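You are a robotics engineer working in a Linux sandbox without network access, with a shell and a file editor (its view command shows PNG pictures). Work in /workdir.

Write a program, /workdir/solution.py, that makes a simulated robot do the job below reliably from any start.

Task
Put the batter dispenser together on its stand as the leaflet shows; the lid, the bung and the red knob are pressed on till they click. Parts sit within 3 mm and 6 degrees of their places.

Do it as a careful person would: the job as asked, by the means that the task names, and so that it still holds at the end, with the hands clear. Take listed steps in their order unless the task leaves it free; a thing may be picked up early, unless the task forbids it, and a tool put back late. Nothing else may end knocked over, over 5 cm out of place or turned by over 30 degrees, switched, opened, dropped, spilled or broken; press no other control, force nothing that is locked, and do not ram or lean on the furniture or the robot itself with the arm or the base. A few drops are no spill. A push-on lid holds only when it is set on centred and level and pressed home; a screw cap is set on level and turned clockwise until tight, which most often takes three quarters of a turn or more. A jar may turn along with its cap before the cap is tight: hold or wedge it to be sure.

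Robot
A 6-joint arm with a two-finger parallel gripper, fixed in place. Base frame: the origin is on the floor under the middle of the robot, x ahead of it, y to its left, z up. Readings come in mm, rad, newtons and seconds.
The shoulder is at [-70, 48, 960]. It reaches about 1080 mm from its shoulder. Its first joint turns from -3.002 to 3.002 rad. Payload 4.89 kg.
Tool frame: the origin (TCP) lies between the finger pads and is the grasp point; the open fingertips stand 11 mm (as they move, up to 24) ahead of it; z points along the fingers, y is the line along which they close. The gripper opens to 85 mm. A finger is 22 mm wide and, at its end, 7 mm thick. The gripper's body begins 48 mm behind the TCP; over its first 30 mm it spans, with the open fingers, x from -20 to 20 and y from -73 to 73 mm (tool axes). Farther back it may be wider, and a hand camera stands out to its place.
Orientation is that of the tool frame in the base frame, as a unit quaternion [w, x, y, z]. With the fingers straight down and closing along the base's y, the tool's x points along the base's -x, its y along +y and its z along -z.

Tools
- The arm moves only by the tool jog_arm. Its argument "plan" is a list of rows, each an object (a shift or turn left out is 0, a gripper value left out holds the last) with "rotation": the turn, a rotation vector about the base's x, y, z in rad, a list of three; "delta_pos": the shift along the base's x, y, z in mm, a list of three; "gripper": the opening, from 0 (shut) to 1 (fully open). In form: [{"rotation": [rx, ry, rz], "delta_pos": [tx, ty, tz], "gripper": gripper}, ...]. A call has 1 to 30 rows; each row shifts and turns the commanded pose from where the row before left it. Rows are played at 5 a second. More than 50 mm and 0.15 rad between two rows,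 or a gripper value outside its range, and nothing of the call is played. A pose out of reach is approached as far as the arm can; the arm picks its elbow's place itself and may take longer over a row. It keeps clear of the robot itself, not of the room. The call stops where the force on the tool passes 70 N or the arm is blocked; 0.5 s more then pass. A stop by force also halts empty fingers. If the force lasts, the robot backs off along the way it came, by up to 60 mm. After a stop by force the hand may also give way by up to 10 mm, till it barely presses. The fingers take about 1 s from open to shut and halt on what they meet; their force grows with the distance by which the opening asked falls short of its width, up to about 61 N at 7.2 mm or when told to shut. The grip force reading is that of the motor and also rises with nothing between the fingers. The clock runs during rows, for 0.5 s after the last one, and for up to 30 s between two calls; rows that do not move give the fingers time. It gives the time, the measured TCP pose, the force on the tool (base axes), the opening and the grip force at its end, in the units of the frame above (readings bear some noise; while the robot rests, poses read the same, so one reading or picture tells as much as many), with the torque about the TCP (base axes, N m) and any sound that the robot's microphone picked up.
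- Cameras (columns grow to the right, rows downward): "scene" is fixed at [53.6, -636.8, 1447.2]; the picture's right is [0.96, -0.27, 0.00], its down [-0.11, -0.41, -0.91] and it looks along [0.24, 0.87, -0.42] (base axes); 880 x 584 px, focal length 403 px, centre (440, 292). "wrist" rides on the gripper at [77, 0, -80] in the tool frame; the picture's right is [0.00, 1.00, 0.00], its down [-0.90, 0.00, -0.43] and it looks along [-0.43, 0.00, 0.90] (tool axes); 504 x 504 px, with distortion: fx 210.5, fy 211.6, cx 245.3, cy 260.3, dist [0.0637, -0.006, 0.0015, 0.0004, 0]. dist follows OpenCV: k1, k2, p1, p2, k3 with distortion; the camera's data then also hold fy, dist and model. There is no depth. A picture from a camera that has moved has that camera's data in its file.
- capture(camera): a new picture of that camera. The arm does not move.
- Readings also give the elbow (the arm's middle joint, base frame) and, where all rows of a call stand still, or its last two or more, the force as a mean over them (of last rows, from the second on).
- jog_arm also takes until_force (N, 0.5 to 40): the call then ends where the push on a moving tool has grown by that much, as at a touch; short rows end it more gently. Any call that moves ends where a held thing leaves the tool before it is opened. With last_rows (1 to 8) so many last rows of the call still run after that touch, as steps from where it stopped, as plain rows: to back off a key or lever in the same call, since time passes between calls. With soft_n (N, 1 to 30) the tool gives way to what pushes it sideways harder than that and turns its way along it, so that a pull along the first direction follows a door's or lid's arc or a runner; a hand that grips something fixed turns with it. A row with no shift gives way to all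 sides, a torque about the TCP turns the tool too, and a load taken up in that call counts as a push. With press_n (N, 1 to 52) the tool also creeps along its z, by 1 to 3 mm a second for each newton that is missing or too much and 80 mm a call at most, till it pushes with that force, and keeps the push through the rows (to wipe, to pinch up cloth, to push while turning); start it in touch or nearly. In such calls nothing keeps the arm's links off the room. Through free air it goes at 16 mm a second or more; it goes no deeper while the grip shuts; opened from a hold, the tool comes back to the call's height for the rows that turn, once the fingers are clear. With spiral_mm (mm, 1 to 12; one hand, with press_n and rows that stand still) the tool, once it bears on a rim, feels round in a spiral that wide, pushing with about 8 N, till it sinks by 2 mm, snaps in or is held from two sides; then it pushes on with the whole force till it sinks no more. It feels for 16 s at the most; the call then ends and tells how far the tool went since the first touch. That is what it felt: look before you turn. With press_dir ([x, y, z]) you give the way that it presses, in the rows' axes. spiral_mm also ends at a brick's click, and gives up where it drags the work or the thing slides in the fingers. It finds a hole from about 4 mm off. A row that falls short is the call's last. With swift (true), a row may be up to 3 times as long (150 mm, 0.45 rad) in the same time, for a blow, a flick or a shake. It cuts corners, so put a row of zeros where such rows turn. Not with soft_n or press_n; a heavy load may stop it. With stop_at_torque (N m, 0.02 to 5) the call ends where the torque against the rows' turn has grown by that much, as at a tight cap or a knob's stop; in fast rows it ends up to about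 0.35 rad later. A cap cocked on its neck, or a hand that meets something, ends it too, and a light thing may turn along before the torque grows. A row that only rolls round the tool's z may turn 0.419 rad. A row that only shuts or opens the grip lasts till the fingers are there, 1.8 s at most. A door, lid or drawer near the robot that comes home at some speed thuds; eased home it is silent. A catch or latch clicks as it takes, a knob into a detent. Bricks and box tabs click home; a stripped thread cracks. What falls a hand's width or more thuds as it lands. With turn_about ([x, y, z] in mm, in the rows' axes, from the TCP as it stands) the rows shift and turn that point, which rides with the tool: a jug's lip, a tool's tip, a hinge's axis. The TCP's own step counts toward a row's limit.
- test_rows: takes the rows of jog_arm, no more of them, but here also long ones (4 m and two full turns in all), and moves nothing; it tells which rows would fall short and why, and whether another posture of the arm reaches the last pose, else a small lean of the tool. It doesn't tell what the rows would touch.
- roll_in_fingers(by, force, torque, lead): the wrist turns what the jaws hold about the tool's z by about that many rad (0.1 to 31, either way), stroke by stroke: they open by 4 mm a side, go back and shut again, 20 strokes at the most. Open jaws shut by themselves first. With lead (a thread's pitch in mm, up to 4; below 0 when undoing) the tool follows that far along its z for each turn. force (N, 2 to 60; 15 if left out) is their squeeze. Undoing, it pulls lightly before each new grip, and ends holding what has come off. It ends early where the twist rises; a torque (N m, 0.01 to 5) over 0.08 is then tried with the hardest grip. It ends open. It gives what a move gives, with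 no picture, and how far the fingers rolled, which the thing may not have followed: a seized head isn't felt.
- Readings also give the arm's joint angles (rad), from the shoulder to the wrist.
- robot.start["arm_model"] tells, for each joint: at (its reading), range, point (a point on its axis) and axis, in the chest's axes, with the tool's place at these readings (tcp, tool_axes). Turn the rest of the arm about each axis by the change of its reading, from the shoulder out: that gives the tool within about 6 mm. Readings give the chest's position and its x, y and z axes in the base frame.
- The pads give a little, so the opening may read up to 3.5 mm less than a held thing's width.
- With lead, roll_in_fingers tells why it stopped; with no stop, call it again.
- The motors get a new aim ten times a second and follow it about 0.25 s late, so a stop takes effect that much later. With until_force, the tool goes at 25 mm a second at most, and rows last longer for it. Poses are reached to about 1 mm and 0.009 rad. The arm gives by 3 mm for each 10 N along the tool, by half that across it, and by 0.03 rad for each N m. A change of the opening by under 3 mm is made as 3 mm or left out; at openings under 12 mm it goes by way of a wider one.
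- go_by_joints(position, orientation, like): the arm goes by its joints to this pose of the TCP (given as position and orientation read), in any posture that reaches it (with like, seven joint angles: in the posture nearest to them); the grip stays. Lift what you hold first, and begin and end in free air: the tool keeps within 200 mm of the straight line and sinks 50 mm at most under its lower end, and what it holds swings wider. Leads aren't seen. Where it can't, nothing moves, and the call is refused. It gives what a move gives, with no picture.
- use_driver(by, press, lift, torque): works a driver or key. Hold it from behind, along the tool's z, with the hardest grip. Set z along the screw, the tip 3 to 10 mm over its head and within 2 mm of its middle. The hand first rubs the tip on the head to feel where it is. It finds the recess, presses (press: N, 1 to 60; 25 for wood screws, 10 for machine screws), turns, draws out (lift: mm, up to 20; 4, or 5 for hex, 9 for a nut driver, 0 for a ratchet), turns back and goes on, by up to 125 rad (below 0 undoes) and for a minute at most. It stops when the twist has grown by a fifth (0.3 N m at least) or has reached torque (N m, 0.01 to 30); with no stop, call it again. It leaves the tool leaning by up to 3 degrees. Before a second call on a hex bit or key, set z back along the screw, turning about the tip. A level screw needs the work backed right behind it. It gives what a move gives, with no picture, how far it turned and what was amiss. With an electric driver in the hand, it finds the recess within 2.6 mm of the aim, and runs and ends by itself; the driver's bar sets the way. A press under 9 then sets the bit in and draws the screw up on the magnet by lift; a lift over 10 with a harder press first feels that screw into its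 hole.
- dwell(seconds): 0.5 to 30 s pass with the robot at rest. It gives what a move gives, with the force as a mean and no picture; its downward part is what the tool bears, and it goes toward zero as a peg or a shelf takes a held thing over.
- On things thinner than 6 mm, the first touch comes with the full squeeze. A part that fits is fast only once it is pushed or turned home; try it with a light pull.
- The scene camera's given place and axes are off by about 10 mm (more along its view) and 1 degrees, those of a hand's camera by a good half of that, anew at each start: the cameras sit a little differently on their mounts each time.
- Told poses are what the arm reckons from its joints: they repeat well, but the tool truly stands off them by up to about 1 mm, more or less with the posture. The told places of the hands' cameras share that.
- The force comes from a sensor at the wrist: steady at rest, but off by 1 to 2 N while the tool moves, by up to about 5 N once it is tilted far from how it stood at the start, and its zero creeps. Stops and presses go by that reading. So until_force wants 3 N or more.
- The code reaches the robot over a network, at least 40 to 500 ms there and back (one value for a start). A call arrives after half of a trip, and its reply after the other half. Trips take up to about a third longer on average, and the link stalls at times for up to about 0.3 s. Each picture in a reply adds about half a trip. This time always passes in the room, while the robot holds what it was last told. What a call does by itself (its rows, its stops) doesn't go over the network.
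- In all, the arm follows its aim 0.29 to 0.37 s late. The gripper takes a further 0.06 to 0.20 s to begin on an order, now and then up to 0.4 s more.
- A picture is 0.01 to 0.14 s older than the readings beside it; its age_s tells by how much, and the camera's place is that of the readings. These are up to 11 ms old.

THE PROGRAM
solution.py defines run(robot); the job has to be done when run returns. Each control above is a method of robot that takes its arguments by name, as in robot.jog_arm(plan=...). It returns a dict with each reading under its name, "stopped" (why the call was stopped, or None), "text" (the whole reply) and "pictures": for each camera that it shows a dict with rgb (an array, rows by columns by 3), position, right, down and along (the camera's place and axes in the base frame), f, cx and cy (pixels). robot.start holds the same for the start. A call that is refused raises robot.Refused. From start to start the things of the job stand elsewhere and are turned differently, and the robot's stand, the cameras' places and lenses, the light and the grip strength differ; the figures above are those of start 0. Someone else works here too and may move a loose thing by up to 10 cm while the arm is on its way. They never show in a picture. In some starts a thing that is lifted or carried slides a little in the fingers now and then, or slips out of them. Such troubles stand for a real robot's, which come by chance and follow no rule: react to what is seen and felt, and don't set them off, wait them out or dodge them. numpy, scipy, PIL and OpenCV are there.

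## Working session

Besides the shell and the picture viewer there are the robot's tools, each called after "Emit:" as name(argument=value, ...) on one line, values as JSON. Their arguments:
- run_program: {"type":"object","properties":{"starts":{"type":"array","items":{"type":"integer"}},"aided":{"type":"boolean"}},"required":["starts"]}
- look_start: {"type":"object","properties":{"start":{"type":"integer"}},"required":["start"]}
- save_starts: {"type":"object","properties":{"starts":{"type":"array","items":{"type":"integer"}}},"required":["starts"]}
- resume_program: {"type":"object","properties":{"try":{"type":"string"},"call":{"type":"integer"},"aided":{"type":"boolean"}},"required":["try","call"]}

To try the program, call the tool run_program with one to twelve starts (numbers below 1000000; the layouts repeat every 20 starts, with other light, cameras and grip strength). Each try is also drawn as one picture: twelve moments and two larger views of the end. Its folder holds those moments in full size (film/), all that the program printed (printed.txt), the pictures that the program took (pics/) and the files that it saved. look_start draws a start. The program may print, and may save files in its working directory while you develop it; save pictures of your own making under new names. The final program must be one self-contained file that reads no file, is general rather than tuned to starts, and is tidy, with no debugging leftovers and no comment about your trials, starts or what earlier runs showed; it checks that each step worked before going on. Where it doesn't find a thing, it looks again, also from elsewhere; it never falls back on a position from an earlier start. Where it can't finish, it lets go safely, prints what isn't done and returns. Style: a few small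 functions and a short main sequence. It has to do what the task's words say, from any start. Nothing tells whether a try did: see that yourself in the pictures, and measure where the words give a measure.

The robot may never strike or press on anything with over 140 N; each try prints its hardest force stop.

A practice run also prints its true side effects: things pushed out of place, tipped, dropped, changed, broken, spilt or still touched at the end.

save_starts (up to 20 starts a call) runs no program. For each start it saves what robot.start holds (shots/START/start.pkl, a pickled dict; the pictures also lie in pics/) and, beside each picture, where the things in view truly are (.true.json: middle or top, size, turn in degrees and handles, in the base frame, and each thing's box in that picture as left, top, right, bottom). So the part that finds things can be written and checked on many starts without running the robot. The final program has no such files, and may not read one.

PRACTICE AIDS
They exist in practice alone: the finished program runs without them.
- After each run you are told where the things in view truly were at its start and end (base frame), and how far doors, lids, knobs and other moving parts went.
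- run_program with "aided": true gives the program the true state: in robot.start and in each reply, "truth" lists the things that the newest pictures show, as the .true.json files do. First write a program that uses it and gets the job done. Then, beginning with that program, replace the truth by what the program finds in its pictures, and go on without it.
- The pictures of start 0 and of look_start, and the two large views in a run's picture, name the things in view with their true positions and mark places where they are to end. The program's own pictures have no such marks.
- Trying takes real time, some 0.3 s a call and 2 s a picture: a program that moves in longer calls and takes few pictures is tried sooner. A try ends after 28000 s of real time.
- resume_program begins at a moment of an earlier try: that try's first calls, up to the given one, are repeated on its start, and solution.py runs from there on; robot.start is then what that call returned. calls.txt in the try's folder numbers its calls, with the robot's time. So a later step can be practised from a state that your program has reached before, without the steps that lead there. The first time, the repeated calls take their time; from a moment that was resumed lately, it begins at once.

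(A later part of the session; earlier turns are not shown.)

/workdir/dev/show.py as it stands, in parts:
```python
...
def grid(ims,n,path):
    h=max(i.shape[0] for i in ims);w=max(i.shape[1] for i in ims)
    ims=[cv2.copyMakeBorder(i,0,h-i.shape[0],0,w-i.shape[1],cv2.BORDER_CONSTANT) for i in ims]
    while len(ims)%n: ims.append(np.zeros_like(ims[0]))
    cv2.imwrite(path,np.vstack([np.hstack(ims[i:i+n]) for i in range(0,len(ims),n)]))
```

View /workdir/tmp/z.png

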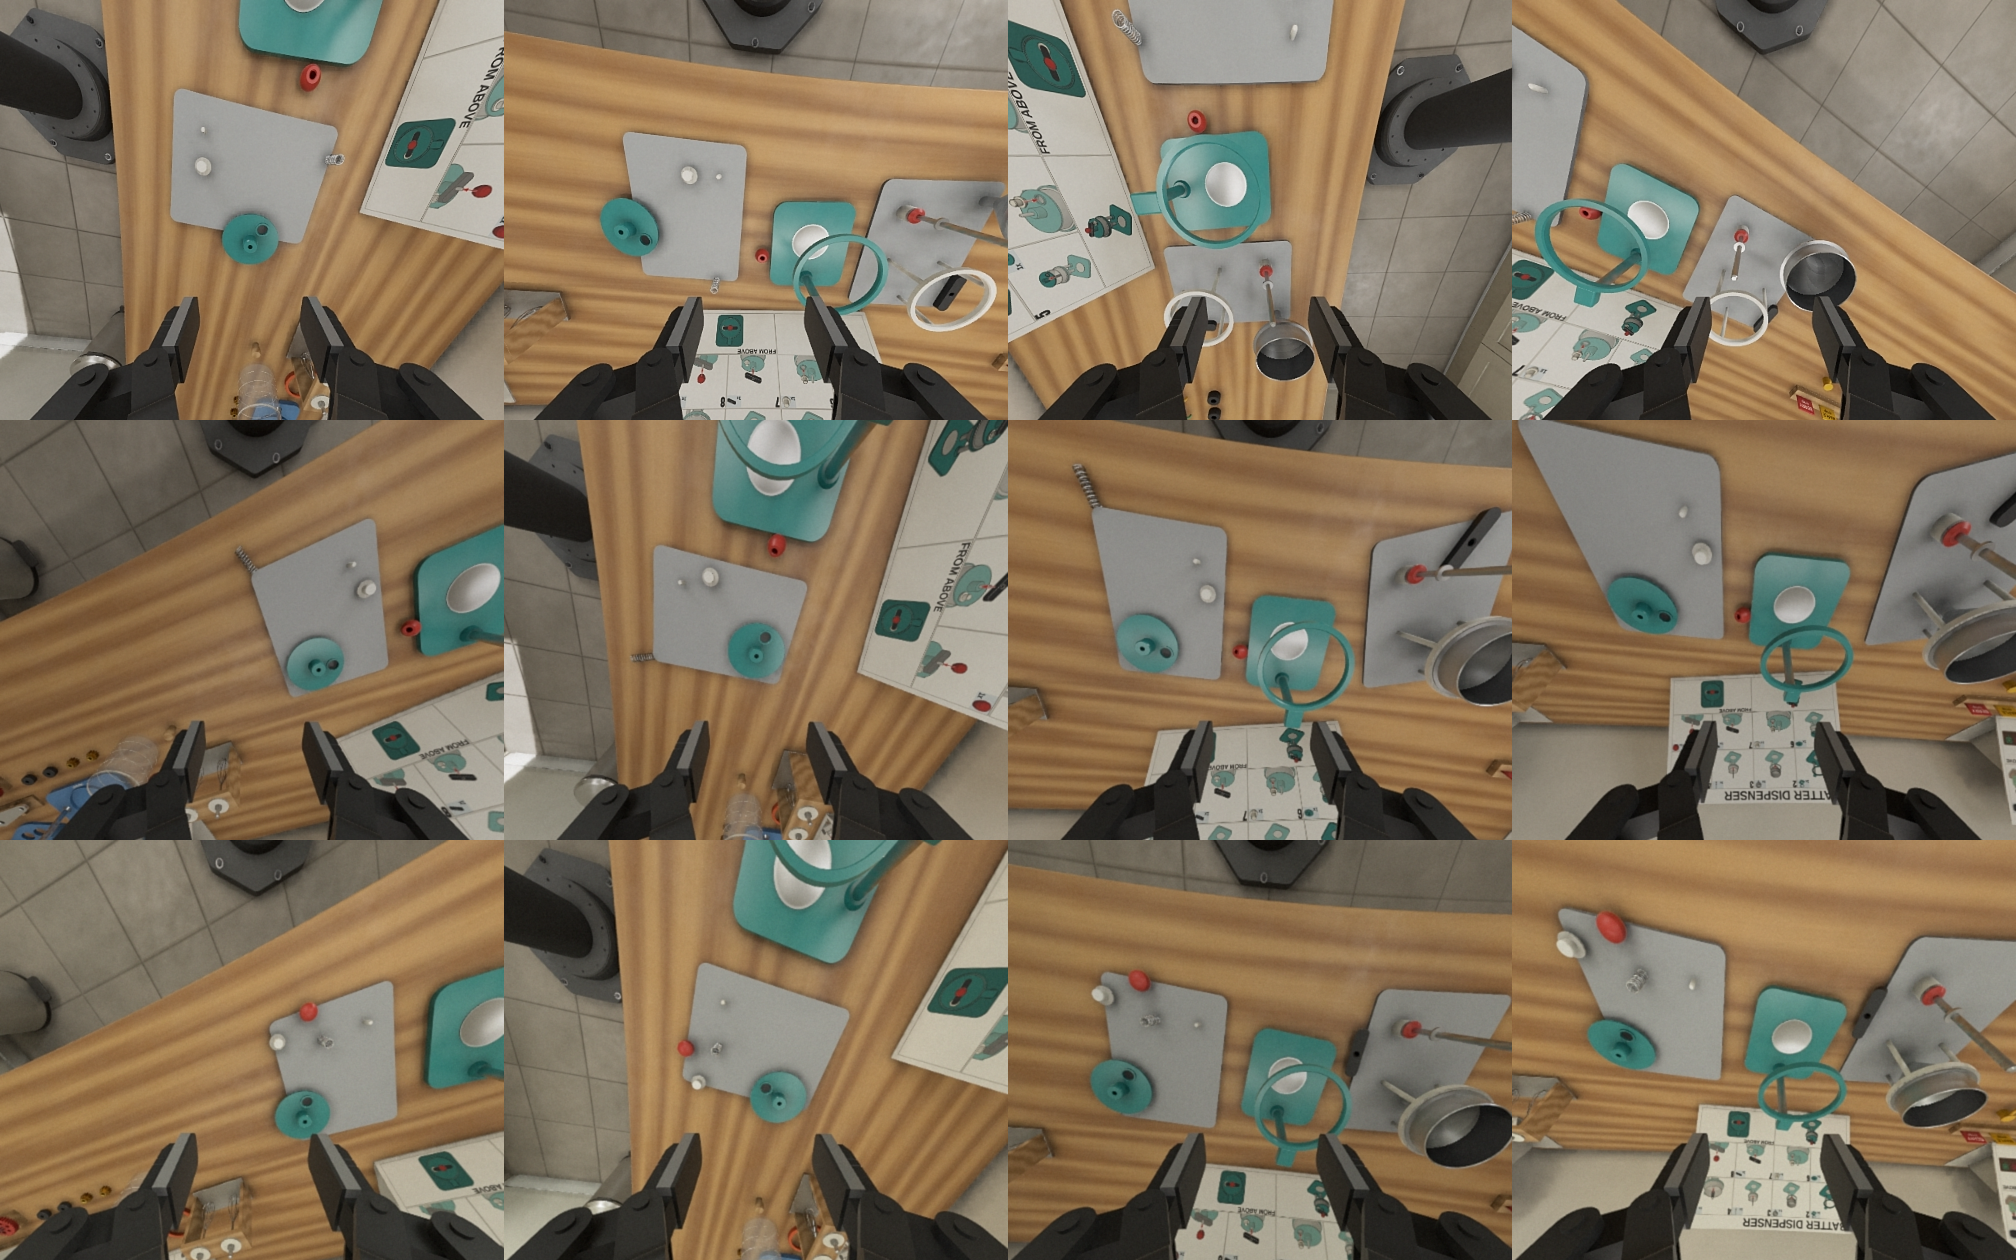

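```bash
cd /workdir && ls -la . dev runs | head -100 && cat dev/base1.py && cat dev/ba.py && cat dev/vis0.py && cat dev/show.py
```

```text
.:
total 40
drwxr-xr-x  8 agent agent 4096 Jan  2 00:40 .
drwxr-xr-x 22 root  root  4096 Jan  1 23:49 ..
drwxr-xr-x  2 agent agent 4096 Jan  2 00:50 dev
drwxr-xr-x  2 agent agent 4096 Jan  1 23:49 pics
drwxr-xr-x 30 agent agent 4096 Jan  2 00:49 runs
drwxr-xr-x 22 agent agent 4096 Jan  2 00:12 shots
-rw-r--r--  1 agent agent 4375 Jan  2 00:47 solution.py
drwxr-xr-x  3 agent agent 4096 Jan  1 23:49 start0
drwxr-xr-x  2 agent agent 4096 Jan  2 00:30 tmp

dev:
total 36
drwxr-xr-x 2 agent agent 4096 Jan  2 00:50 .
drwxr-xr-x 8 agent agent 4096 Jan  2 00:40 ..
-rw-r--r-- 1 agent agent 2225 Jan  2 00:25 ba.py
-rw-r--r-- 1 agent agent 1678 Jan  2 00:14 base0.py
-rw-r--r-- 1 agent agent 4018 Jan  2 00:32 base1.py
-rw-r--r-- 1 agent agent  359 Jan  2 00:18 show.py
-rw-r--r-- 1 agent agent 6520 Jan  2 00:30 vis0.py

runs:
total 120
drwxr-xr-x 30 agent agent 4096 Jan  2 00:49 .
drwxr-xr-x  8 agent agent 4096 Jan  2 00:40 ..
drwxr-xr-x  3 agent agent 4096 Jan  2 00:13 002_start2
drwxr-xr-x  4 agent agent 4096 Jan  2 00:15 003_start12
drwxr-xr-x  4 agent agent 4096 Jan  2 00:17 004_start12
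drwxr-xr-x  4 agent agent 4096 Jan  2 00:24 005_start14
drwxr-xr-x  4 agent agent 4096 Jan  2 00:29 006_start14
drwxr-xr-x  4 agent agent 4096 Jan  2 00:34 007_start14
drwxr-xr-x  4 agent agent 4096 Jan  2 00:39 008_start14
drwxr-xr-x  4 agent agent 4096 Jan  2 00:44 009_start14
drwxr-xr-x  4 agent agent 4096 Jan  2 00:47 010_start20
drwxr-xr-x  4 agent agent 4096 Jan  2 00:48 010_start21
drwxr-xr-x  4 agent agent 4096 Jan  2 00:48 010_start22
drwxr-xr-x  4 agent agent 4096 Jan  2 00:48 010_start23
drwxr-xr-x  4 agent agent 4096 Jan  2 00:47 010_start24
drwxr-xr-x  4 agent agent 4096 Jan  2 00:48 010_start25
drwxr-xr-x  4 agent agent 4096 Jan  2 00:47 010_start26
drwxr-xr-x  4 agent agent 4096 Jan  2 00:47 010_start27
drwxr-xr-x  4 agent agent 4096 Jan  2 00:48 010_start28
drwxr-xr-x  4 agent agent 4096 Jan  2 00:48 010_start29
drwxr-xr-x  4 agent agent 4096 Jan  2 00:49 011_start30
drwxr-xr-x  4 agent agent 4096 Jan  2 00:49 011_start31
drwxr-xr-x  4 agent agent 4096 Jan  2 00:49 011_start32
drwxr-xr-x  4 agent agent 4096 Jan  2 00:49 011_start33
drwxr-xr-x  4 agent agent 4096 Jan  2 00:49 011_start34
drwxr-xr-x  4 agent agent 4096 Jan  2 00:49 011_start35
drwxr-xr-x  4 agent agent 4096 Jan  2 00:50 011_start36
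drwxr-xr-x  4 agent agent 4096 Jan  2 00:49 011_start37
drwxr-xr-x  4 agent agent 4096 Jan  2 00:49 011_start38
drwxr-xr-x  4 agent agent 4096 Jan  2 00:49 011_start39
import numpy as np, cv2, pickle
from scipy.spatial.transform import Rotation as Rot
Z=np.array([0,0,1.])
CAM_P=np.array([77.,-0.5,-80]); 
CAM_R=np.array([[0,1,0],[-0.9026,0,-0.4305],[-0.4305,0,0.9026]]).T
def unit(v): v=np.asarray(v,float); return v/np.linalg.norm(v)
def pose(r):
    w,x,y,z=r['orientation']; return np.array(r['position'],float), Rot.from_quat([x,y,z,w]).as_matrix()
def frame(z,xhint):
    z=unit(z); x=unit(np.asarray(xhint,float)-z*np.dot(z,xhint)); return np.c_[x,np.cross(z,x),z]
def hd(deg): a=np.radians(deg); return np.array([np.cos(a),np.sin(a),0])
def ik(p,R):
    W=p-242*R[:,2]-[60,0,960]
    q1=np.arctan2(W[1],W[0])-np.arcsin(134/np.hypot(W[0],W[1]))
    e=np.array([np.cos(q1),np.sin(q1),0]); n=np.cross(Z,e); m=unit(np.cross(R[:,2],n))
    P=W-100*m; a,h=P@e,P[2]; c=(a*a+h*h-425**2-392**2)/(2*425*392)
    if abs(c)>0.995: return None
    q3=np.arccos(c); q2=np.arctan2(a,h)-np.arctan2(392*np.sin(q3),425+392*c)
    return np.array([q1,q2,q3,q2+q3-np.arctan2(-m[2],m@e),np.arccos(R[:,2]@n),np.arctan2(R[:,0]@np.cross(m,R[:,2]),-R[:,0]@m)])
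def wrist_R(q):
    return (Rot.from_euler('z',q[0])*Rot.from_euler('YXZ',[q[1]+q[2]-q[3],np.pi/2-q[4],-q[5]])).as_matrix()@np.diag([-1,1,-1.])
class Arm:
    def __init__(s,robot):
        s.robot=robot; s.r=robot.start; s.shots=[]
    def move(s,p,R=None,g=None,step=45,quiet=True,**kw):
        p=np.asarray(p,float); p0,R0=pose(s.r); R=R0 if R is None else R
        q0,q1=ik(p0,R0),ik(p,R)
        if q1 is None or abs(q1[5])>2.95: print('UNREACHABLE',p,q1); return None
        d=p-p0
        big=np.abs(q1-q0).max()>1.0
        w=Rot.from_matrix(R@R0.T).as_rotvec()
        n=int(max(1,np.ceil(np.linalg.norm(d)/step),np.ceil(np.linalg.norm(w)/0.14)))
        if big:
            while True:
                Rs=[wrist_R(q0+(q1-q0)*t) for t in np.linspace(0,1,n+1)]
                ws=[Rot.from_matrix(b@a.T).as_rotvec() for a,b in zip(Rs,Rs[1:])]
                if max(map(np.linalg.norm,ws))<0.145: break
                n+=1
        else: ws=[w/n]*n
        rows=[{'delta_pos':list(d/n),'rotation':list(x)} for x in ws]+[{'delta_pos':[0,0,0]}]
        if g is not None: rows[0]['gripper']=g/85
        for i in range(0,len(rows),30):
            s.r=s.robot.jog_arm(plan=rows[i:i+30],**kw)
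        p1,R1=pose(s.r)
        if not quiet or s.r['stopped'] or np.linalg.norm(p1-p)>2: print('move',np.round(p,1),'err',np.round(p1-p,1),np.round(Rot.from_matrix(R1@R.T).as_rotvec(),3),s.r['stopped'],'t',s.r['time'],'F',s.r['wrist_force'],'gap',s.r['finger_gap'],s.r.get('sound'))
        return s.r
    def grip(s,g):
        s.r=s.robot.jog_arm(plan=[{'gripper':g/85}]); print('grip',g,s.r['finger_gap'],s.r['gripper_force'],s.r['wrist_force'],s.r['time'])
    def snap(s,name,cam='wrist'):
        r=s.robot.capture(camera=cam)
        s.shots.append((name,s.r,r)); return r
    def view(s,target,along,down,dist,name):
        a=unit(along); d=unit(np.asarray(down,float)-a*np.dot(a,down)); Rc=np.c_[np.cross(d,a),d,a]
        R=Rc@CAM_R.T; p=np.asarray(target)-a*dist-R@CAM_P
        if s.move(p,R): return s.snap(name)
    def save(s): pickle.dump(s.shots,open('shots.pkl','wb'))
    def here(s): return pose(s.r)[0]
    def say(s,tag):
        r=s.r;print(tag,r['position'],'F',r['wrist_force'],'T',r['ft_torque'],'gap',r['finger_gap'],r['gripper_force'],'stop:',r['stopped'],{k:v for k,v in r.items() if k not in ('position','wrist_force','ft_torque','finger_gap','gripper_force','stopped','text','orientation','joint angles','elbow','chest position','chest axes','truth','pictures',"joints allow a turn about the tool's z of")})
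    def down(s,d,f,tag='down'):
        n=int(np.ceil(d/4));s.r=s.robot.jog_arm(plan=[{'delta_pos':[0,0,-d/n]}]*n,until_force=f);s.say(tag)
    def truth(s,*names):
        for t in s.shots[-1][2].get('truth',[]):
            if any(n in t['name'] for n in names): print('   truth',t['name'],t['centre'],t['yaw'],t['tilt'],t['foot_top_z'])
def tip(g): return 24.3-57.15+np.sqrt(57.15**2-(g/2-5.2)**2)
import sys;sys.path.insert(0,'/workdir/dev')
from base1 import *
from scipy.optimize import least_squares
def K_of(c): return np.array([[c['f'],0,c['cx']],[0,c['fy'],c['cy']],[0,0,1]])
def axes(c):
    u,_,vt=np.linalg.svd(np.c_[c['right'],c['down'],c['along']]); return u@vt
def matches(cams):
    sift=cv2.SIFT_create(contrastThreshold=0.012)
    F=[]
    for c in cams:
        g=cv2.resize(cv2.cvtColor(c['rgb'],cv2.COLOR_RGB2GRAY),None,fx=1,fy=1)
        sift=cv2.SIFT_create(contrastThreshold=0.012,enable_precise_upscale=True)
        k,d=sift.detectAndCompute(g,None)
        x=cv2.undistortPoints(np.array([a.pt for a in k])[:,None],K_of(c),np.array(c['dist']))[:,0]
        F.append((np.c_[x,np.ones(len(x))],d))
    M=[]
    for i in range(len(cams)):
        for j in range(i):
            for a,b in cv2.BFMatcher().knnMatch(F[i][1],F[j][1],k=2):
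                if a.distance<0.75*b.distance: M.append((i,j,*F[i][0][a.queryIdx],*F[j][0][a.trainIdx]))
    return np.array(M)
def solve(cams,M,verbose=True):
    P=np.array([c['position'] for c in cams]);R=np.array([axes(c) for c in cams])
    M=M[np.linalg.norm(M[:,2:5]-M[:,5:8],axis=1)>0.02]
    def res(x,M):
        i,j=M[:,0].astype(int),M[:,1].astype(int)
        Pc=P+R@x[:3];Rc=R@Rot.from_rotvec(x[3:6]).as_matrix()
        a=np.einsum('nij,nj->ni',Rc[i],M[:,2:5]);b=np.einsum('nij,nj->ni',Rc[j],M[:,5:8])
        t=Pc[i]-Pc[j];na=np.cross(t,a);nb=np.cross(t,b)
        return 210*(na*b).sum(1)/np.sqrt((na**2).sum(1)+(nb**2).sum(1))
    x=np.zeros(6)
    for s in [4,1,0.3]:
        m=M[np.abs(res(x,M))<s*4]
        o=least_squares(res,x,args=(m,),loss='cauchy',f_scale=s,x_scale=[1,1,1,.004,.004,.004]);x=o.x
    if verbose: print(len(M),len(m),np.median(np.abs(o.fun)).round(3),'tool dp',(CAM_R@x[:3]).round(2),'rot deg',np.degrees(x[3:]).round(3))
    return x
if __name__=='__main__':
    sh=pickle.load(open('runs/005_start14/shots.pkl','rb'))
    cams=[s[2]['pictures']['wrist'] for s in sh if s[0]=='cal']
    M=matches(cams); print(solve(cams,M))
    rng=np.random.default_rng(0)
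    for k in range(8):
        s=rng.choice(len(cams),6,replace=False)
        print(sorted(s.tolist()),end=' ');solve(cams,M[np.isin(M[:,0],s)&np.isin(M[:,1],s)])
import sys;sys.path.insert(0,'/workdir/dev')
from base1 import *
from ba import *
from show import grid
def se3(p=(0,0,0),R=np.eye(3)):
    T=np.eye(4);T[:3,:3]=R;T[:3,3]=p;return T
def apply(T,P): return P@T[:3,:3].T+T[:3,3]
def nudge(x): return se3(x[:3],Rot.from_rotvec(x[3:6]).as_matrix())
inv=np.linalg.inv
class Piece:
    def __init__(s,profile,half=(0,0),at=(0,0),lut=True):
        s.prof=np.array(profile,float);s.half=np.array(half,float);s.at=np.array(at,float)
        s.lo=np.array([0,s.prof[:,1].min()-20]);s.hi=s.prof.max(0)+20
        if lut:
            w,h=np.ceil((s.hi-s.lo)*4).astype(int)+1;m=np.zeros((h,w),np.uint8)
            cv2.fillPoly(m,[np.round((s.prof-s.lo)*4).astype(np.int32)],1)
            s.lut=(cv2.distanceTransform(1-m,cv2.DIST_L2,0)-cv2.distanceTransform(m,cv2.DIST_L2,0)+m)/4
    def distance(s,P):
        q=np.maximum(np.abs(P[...,:2]-s.at)-s.half,0)
        rz=np.stack([np.hypot(q[...,0],q[...,1]),P[...,2]],-1)
        i=np.round((np.clip(rz,s.lo,s.hi)-s.lo)*4).astype(int)
        return s.lut[i[...,1],i[...,0]]
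    def outline(s,r,step,ns=None):
        n=ns or int(max(3,np.ceil(r*np.pi/2/step)));C=[];N=[]
        for k,sg in enumerate([(1,1),(-1,1),(-1,-1),(1,-1)]):
            a=(k+(np.arange(n)+.5)/n)*np.pi/2;N.append(np.c_[np.cos(a),np.sin(a)]);C.append(np.tile(s.half*sg,(n,1)))
            m=int(2*s.half[k%2]/step)
            if m:
                d=np.array([np.cos((k+1)*np.pi/2),np.sin((k+1)*np.pi/2)]).round()
                t=np.array([-d[1],d[0]]);C.append(s.half*sg+t*((np.arange(m)+.5)/m*2*s.half[k%2])[:,None]);N.append(np.tile(d,(m,1)))
        return np.vstack(C)+s.at,np.vstack(N)
    def edges(s,eye,step,ref=None):
        ref=ref or s
        P=[];T=[];n=len(s.prof)
        for i in range(n):
            (r,z),(r2,z2)=s.prof[i],s.prof[(i+1)%n]
            a,b=unit(ref.prof[i]-ref.prof[i-1]),ref.prof[(i+1)%n]-ref.prof[i]
            if ref.prof[i,0]>0 and a@unit(b)<0.85:
                C,N=ref.outline(ref.prof[i,0],step)
                if ref is not s: C=(C-ref.at)*np.divide(s.half,ref.half,out=np.ones(2),where=ref.half>0)+s.at
                P.append(np.c_[C+N*r,np.full(len(C),z)]);T.append(np.c_[-N[:,1],N[:,0],0*N[:,0]])
            if b[1]>1e-6 and not s.half.any():
                e=eye[:2]-s.at;c=(r+(r2-r)/(z2-z)*(eye[2]-z))/np.hypot(*e)
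                e0=eye[:2]-ref.at;c0=(ref.prof[i,0]+b[0]/b[1]*(eye[2]-ref.prof[i,1]))/np.hypot(*e0)
                if abs(c0)<0.97:
                    m=int(max(1,np.hypot(*b)/step));t=((np.arange(m)+.5)/m)[:,None]
                    for sg in (1,-1):
                        an=np.arctan2(e[1],e[0])+sg*np.arccos(np.clip(c,-1,1));d=np.array([np.cos(an),np.sin(an)])
                        p,q=np.r_[s.at+d*r,z],np.r_[s.at+d*r2,z2];P.append(p+(q-p)*t);T.append(np.tile(unit(q-p),(m,1)))
        return np.vstack(P),np.vstack(T)
def cyl(r,z0,z1,**k): return Piece([(0,z0),(r,z0),(r,z1),(0,z1)],**k)
def tube(ri,r,z0,z1,**k): return Piece([(ri,z0),(r,z0),(r,z1),(ri,z1)],**k)
class View:
    def __init__(s,c,mount,gap=85):
        s.c=c;s.T0=se3(c['position'],axes(c));s.T=s.T0@nudge(mount);s.gap=gap
        s.img=cv2.GaussianBlur(c['rgb'].astype('f'),(0,0),0.7)
    def project(s,P,T=None):
        q=apply(inv(s.T if T is None else T),P);c=s.c;x,y=q[...,0]/q[...,2],q[...,1]/q[...,2]
        k1,k2,p1,p2,_=c.get('dist',[0]*5);r2=x*x+y*y;k=1+k1*r2+k2*r2*r2
        return np.stack([(x*k+2*p1*x*y+p2*(r2+2*x*x))*c['f']+c['cx'],(y*k+p1*(r2+2*y*y)+2*p2*x*y)*c.get('fy',c['f'])+c['cy']],-1)
def sample(img,uv): return cv2.remap(img,uv.astype('f'),None,cv2.INTER_CUBIC,borderMode=cv2.BORDER_REPLICATE)
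def visible(pieces,P,eye):
    d=eye-P;d/=np.linalg.norm(d,axis=1)[:,None]
    Q=P[:,None]+d[:,None]*np.arange(0.5,150,1.)[None,:,None]
    return np.min([p.distance(Q).min(1) for p in pieces],0)>-0.3
def find_edges(view,P,Tn,w):
    uv=view.project(P);t=view.project(P+Tn*0.1)-uv;t/=np.linalg.norm(t,axis=1)[:,None]+1e-9;n=np.c_[-t[:,1],t[:,0]]
    o=np.arange(-w-1,w+1.01,0.25)
    pr=sum(sample(view.img,uv[:,None]+n[:,None]*o[None,:,None]+k*t[:,None]) for k in(-1,0,1))/3
    g=np.linalg.norm(pr[:,4:]-pr[:,:-4],axis=2);o=o[2:-2]
    pk=np.zeros_like(g);pk[:,1:-1]=np.where((g[:,1:-1]>=g[:,2:])&(g[:,1:-1]>g[:,:-2]),g[:,1:-1],0)
    sc=np.minimum(pk,25)*np.exp(-(o/w)**2);i=np.clip(sc.argmax(1),1,len(o)-2);k=np.arange(len(i))
    a,b,c=g[k,i-1],g[k,i],g[k,i+1];off=o[i]+0.125*(a-c)/np.minimum(a-2*b+c,-1e-6)
    ok=(pk[k,i]>4)&(uv[:,1]<330)&(uv.min(1)>5)&(uv[:,0]<499)
    return uv+n*np.where(ok,off,0)[:,None],n,np.where(ok,np.minimum(pk[k,i],20)/20,0)
def draw(view,P,centre,half,k,col=(0,255,0)):
    c=np.round(view.project(np.array(centre,float)[None])[0]).astype(int);x0,y0=c-half
    im=cv2.warpAffine(view.c['rgb'][:,:,::-1].copy(),np.array([[k,0,-x0*k],[0,k,-y0*k]],float),(int(2*half*k),int(2*half*k)),flags=cv2.INTER_CUBIC)
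    for u in (view.project(P)-[x0,y0])*k: cv2.circle(im,tuple(np.round(u*8).astype(int).tolist()),6,col,-1,cv2.LINE_AA,3)
    return im
def fit_dims(views,build,dims,T,free=(0,1),ws=(4,2,1.5,1.2),step=2,prior=3):
    names=list(dims);x=np.r_[np.zeros(len(free)),[dims[n] for n in names]];x0=x.copy()
    def unpack(x,lut=False):
        d=np.zeros(6);d[list(free)]=x[:len(free)];d[3:]*=0.02
        return T@nudge(d),build(lut=lut,**dict(zip(names,x[len(free):])))
    for w in ws:
        T1,ref=unpack(x,True);obs=[]
        for v in views:
            eye=apply(inv(T1),v.T[:3,3]);P,Tn=map(np.vstack,zip(*[p.edges(eye,step) for p in ref]));vis=visible(ref,P,eye)
            obs.append((eye,vis,*find_edges(v,apply(T1,P[vis]),Tn[vis]@T1[:3,:3].T,w)))
        def res(x):
            T2,ps=unpack(x);out=[(x-x0)/prior*0.3]
            for v,(eye,vis,uv,n,wt) in zip(views,obs):
                P=np.vstack([p.edges(eye,step,r)[0] for p,r in zip(ps,ref)])[vis]
                out.append(((v.project(apply(T2,P))-uv)*n).sum(1)*np.sqrt(wt))
            return np.concatenate(out)
        o=least_squares(res,x,loss='cauchy',f_scale=w/4,diff_step=None,max_nfev=8);x=o.x
    T1,ref=unpack(x,True);print('pose',T1[:3,3].round(2),np.degrees(Rot.from_matrix(T1[:3,:3]).as_euler('ZYX')).round(1),{n:round(float(a),2) for n,a in zip(names,x[len(free):])},'med',np.median(np.abs(o.fun[o.fun!=0])).round(3))
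    Ps=[]
    for v in views:
        eye=apply(inv(T1),v.T[:3,3]);P=np.vstack([p.edges(eye,step)[0] for p in ref]);Ps.append(apply(T1,P[visible(ref,P,eye)]))
    return T1,Ps
def yaw(d): return Rot.from_euler('z',d,degrees=True).as_matrix()
import sys,pickle,cv2,numpy as np
def grid(ims,n,path):
    h=max(i.shape[0] for i in ims);w=max(i.shape[1] for i in ims)
    ims=[cv2.copyMakeBorder(i,0,h-i.shape[0],0,w-i.shape[1],cv2.BORDER_CONSTANT) for i in ims]
    while len(ims)%n: ims.append(np.zeros_like(ims[0]))
    cv2.imwrite(path,np.vstack([np.hstack(ims[i:i+n]) for i in range(0,len(ims),n)]))
```

```bash
cd /workdir && cat solution.py && ls tmp | head -100
```

```text
import numpy as np, cv2, pickle
from scipy.spatial.transform import Rotation as Rot
Z=np.array([0,0,1.])
CAM_P=np.array([77.,-0.5,-80]); 
CAM_R=np.array([[0,1,0],[-0.9026,0,-0.4305],[-0.4305,0,0.9026]]).T
def unit(v): v=np.asarray(v,float); return v/np.linalg.norm(v)
def pose(r):
    w,x,y,z=r['orientation']; return np.array(r['position'],float), Rot.from_quat([x,y,z,w]).as_matrix()
def frame(z,xhint):
    z=unit(z); x=unit(np.asarray(xhint,float)-z*np.dot(z,xhint)); return np.c_[x,np.cross(z,x),z]
def hd(deg): a=np.radians(deg); return np.array([np.cos(a),np.sin(a),0])
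def ik(p,R):
    W=p-242*R[:,2]-[60,0,960]
    q1=np.arctan2(W[1],W[0])-np.arcsin(134/np.hypot(W[0],W[1]))
    e=np.array([np.cos(q1),np.sin(q1),0]); n=np.cross(Z,e); m=unit(np.cross(R[:,2],n))
    P=W-100*m; a,h=P@e,P[2]; c=(a*a+h*h-425**2-392**2)/(2*425*392)
    if abs(c)>0.995: return None
    q3=np.arccos(c); q2=np.arctan2(a,h)-np.arctan2(392*np.sin(q3),425+392*c)
    return np.array([q1,q2,q3,q2+q3-np.arctan2(-m[2],m@e),np.arccos(R[:,2]@n),np.arctan2(R[:,0]@np.cross(m,R[:,2]),-R[:,0]@m)])
def wrist_R(q):
    return (Rot.from_euler('z',q[0])*Rot.from_euler('YXZ',[q[1]+q[2]-q[3],np.pi/2-q[4],-q[5]])).as_matrix()@np.diag([-1,1,-1.])
class Arm:
    def __init__(s,robot):
        s.robot=robot; s.r=robot.start; s.shots=[]
    def move(s,p,R=None,g=None,step=45,quiet=True,**kw):
        p=np.asarray(p,float); p0,R0=pose(s.r); R=R0 if R is None else R
        q0,q1=ik(p0,R0),ik(p,R)
        if q1 is None or abs(q1[5])>2.95: print('UNREACHABLE',p,q1); return None
        d=p-p0
        big=np.abs(q1-q0).max()>1.0
        w=Rot.from_matrix(R@R0.T).as_rotvec()
        n=int(max(1,np.ceil(np.linalg.norm(d)/step),np.ceil(np.linalg.norm(w)/0.14)))
        if big:
            while True:
                Rs=[wrist_R(q0+(q1-q0)*t) for t in np.linspace(0,1,n+1)]
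                ws=[Rot.from_matrix(b@a.T).as_rotvec() for a,b in zip(Rs,Rs[1:])]
                if max(map(np.linalg.norm,ws))<0.145: break
                n+=1
        else: ws=[w/n]*n
        rows=[{'delta_pos':list(d/n),'rotation':list(x)} for x in ws]+[{'delta_pos':[0,0,0]}]
        if g is not None: rows[0]['gripper']=g/85
        for i in range(0,len(rows),30):
            s.r=s.robot.jog_arm(plan=rows[i:i+30],**kw)
        p1,R1=pose(s.r)
        if not quiet or s.r['stopped'] or np.linalg.norm(p1-p)>2: print('move',np.round(p,1),'err',np.round(p1-p,1),np.round(Rot.from_matrix(R1@R.T).as_rotvec(),3),s.r['stopped'],'t',s.r['time'],'F',s.r['wrist_force'],'gap',s.r['finger_gap'],s.r.get('sound'))
        return s.r
    def grip(s,g):
        s.r=s.robot.jog_arm(plan=[{'gripper':g/85}]); print('grip',g,s.r['finger_gap'],s.r['gripper_force'],s.r['wrist_force'],s.r['time'])
    def snap(s,name,cam='wrist'):
        r=s.robot.capture(camera=cam)
        s.shots.append((name,s.r,r)); return r
    def view(s,target,along,down,dist,name):
        a=unit(along); d=unit(np.asarray(down,float)-a*np.dot(a,down)); Rc=np.c_[np.cross(d,a),d,a]
        R=Rc@CAM_R.T; p=np.asarray(target)-a*dist-R@CAM_P
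        if s.move(p,R): return s.snap(name)
    def save(s): pickle.dump(s.shots,open('shots.pkl','wb'))
    def here(s): return pose(s.r)[0]
    def say(s,tag):
        r=s.r;print(tag,r['position'],'F',r['wrist_force'],'T',r['ft_torque'],'gap',r['finger_gap'],r['gripper_force'],'stop:',r['stopped'],{k:v for k,v in r.items() if k not in ('position','wrist_force','ft_torque','finger_gap','gripper_force','stopped','text','orientation','joint angles','elbow','chest position','chest axes','truth','pictures',"joints allow a turn about the tool's z of")})
    def down(s,d,f,tag='down'):
        n=int(np.ceil(d/4));s.r=s.robot.jog_arm(plan=[{'delta_pos':[0,0,-d/n]}]*n,until_force=f);s.say(tag)
    def truth(s,*names):
        for t in s.shots[-1][2].get('truth',[]):
            if any(n in t['name'] for n in names): print('   truth',t['name'],t['centre'],t['yaw'],t['tilt'],t['foot_top_z'])
def tip(g): return 24.3-57.15+np.sqrt(57.15**2-(g/2-5.2)**2)
def run(robot):
    A=Arm(robot); B=np.array([60,0,0.])
    p=A.here(); A.move([p[0],p[1],1080],g=60)
    for az,rad,h,roll,tilt in [(22,620,1060,0,0),(36,680,1060,-70,0),(50,640,1060,0,0),(50,560,1050,0,0.5),(64,680,1060,70,0),(76,660,1060,0,0)]:
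        v=hd(az)
        if A.move(B+v*rad+Z*h,frame(-Z+v*tilt,-hd(az+roll))): A.snap('survey')
    A.save()
a.py
all.png
b.py
c.py
d.py
e.py
t.py
y.png
z.png
```

```bash
cd /workdir && cat > tmp/a.py <<'E'
import sys;sys.path.insert(0,'dev')
from vis0 import *
import glob
for s in (20,22):
    d=glob.glob(f'runs/01?_start{s}')[0]
    sh=pickle.load(open(d+'/shots.pkl','rb'))
    grid([x[2]['pictures']['wrist']['rgb'][:,:,::-1] for x in sh],3,f'tmp/s{s}.png')
import json
for n in range(20):
    t=json.load(open(f'shots/{n}/pics/000_scene.true.json'))
    if n==0: print(type(t), t if isinstance(t,dict) and len(str(t))<300 else str(t)[:600])
E
python tmp/a.py
```

```text
<class 'dict'> {'time_s': 0.0, 'things': [{'name': 'dispenser stand', 'centre': [633.0, 533.0, 815.0], 'size': [150.0, 176.0, 160.0], 'yaw': -40.0, 'tilt': 0, 'foot_top_z': [735.0, 895.0], 'box': [483, 274, 533, 337]}, {'name': 'batter hopper', 'centre': [269.0, 617.0, 800.0], 'size': [114.0, 114.0, 130.0], 'yaw': 134.0, 'tilt': 0, 'foot_top_z': [735.0, 865.0], 'box': [388, 287, 420, 327]}, {'name': 'valve rod', 'centre': [414.0, 556.0, 834.0], 'size': [26.0, 26.0, 182.0], 'yaw': -46.0, 'tilt': 0, 'foot_top_z': [743.0, 925.0], 'box': [446, 279, 453, 321]}, {'name': 'valve spring', 'centre': [626.0, 321.0, 76
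```

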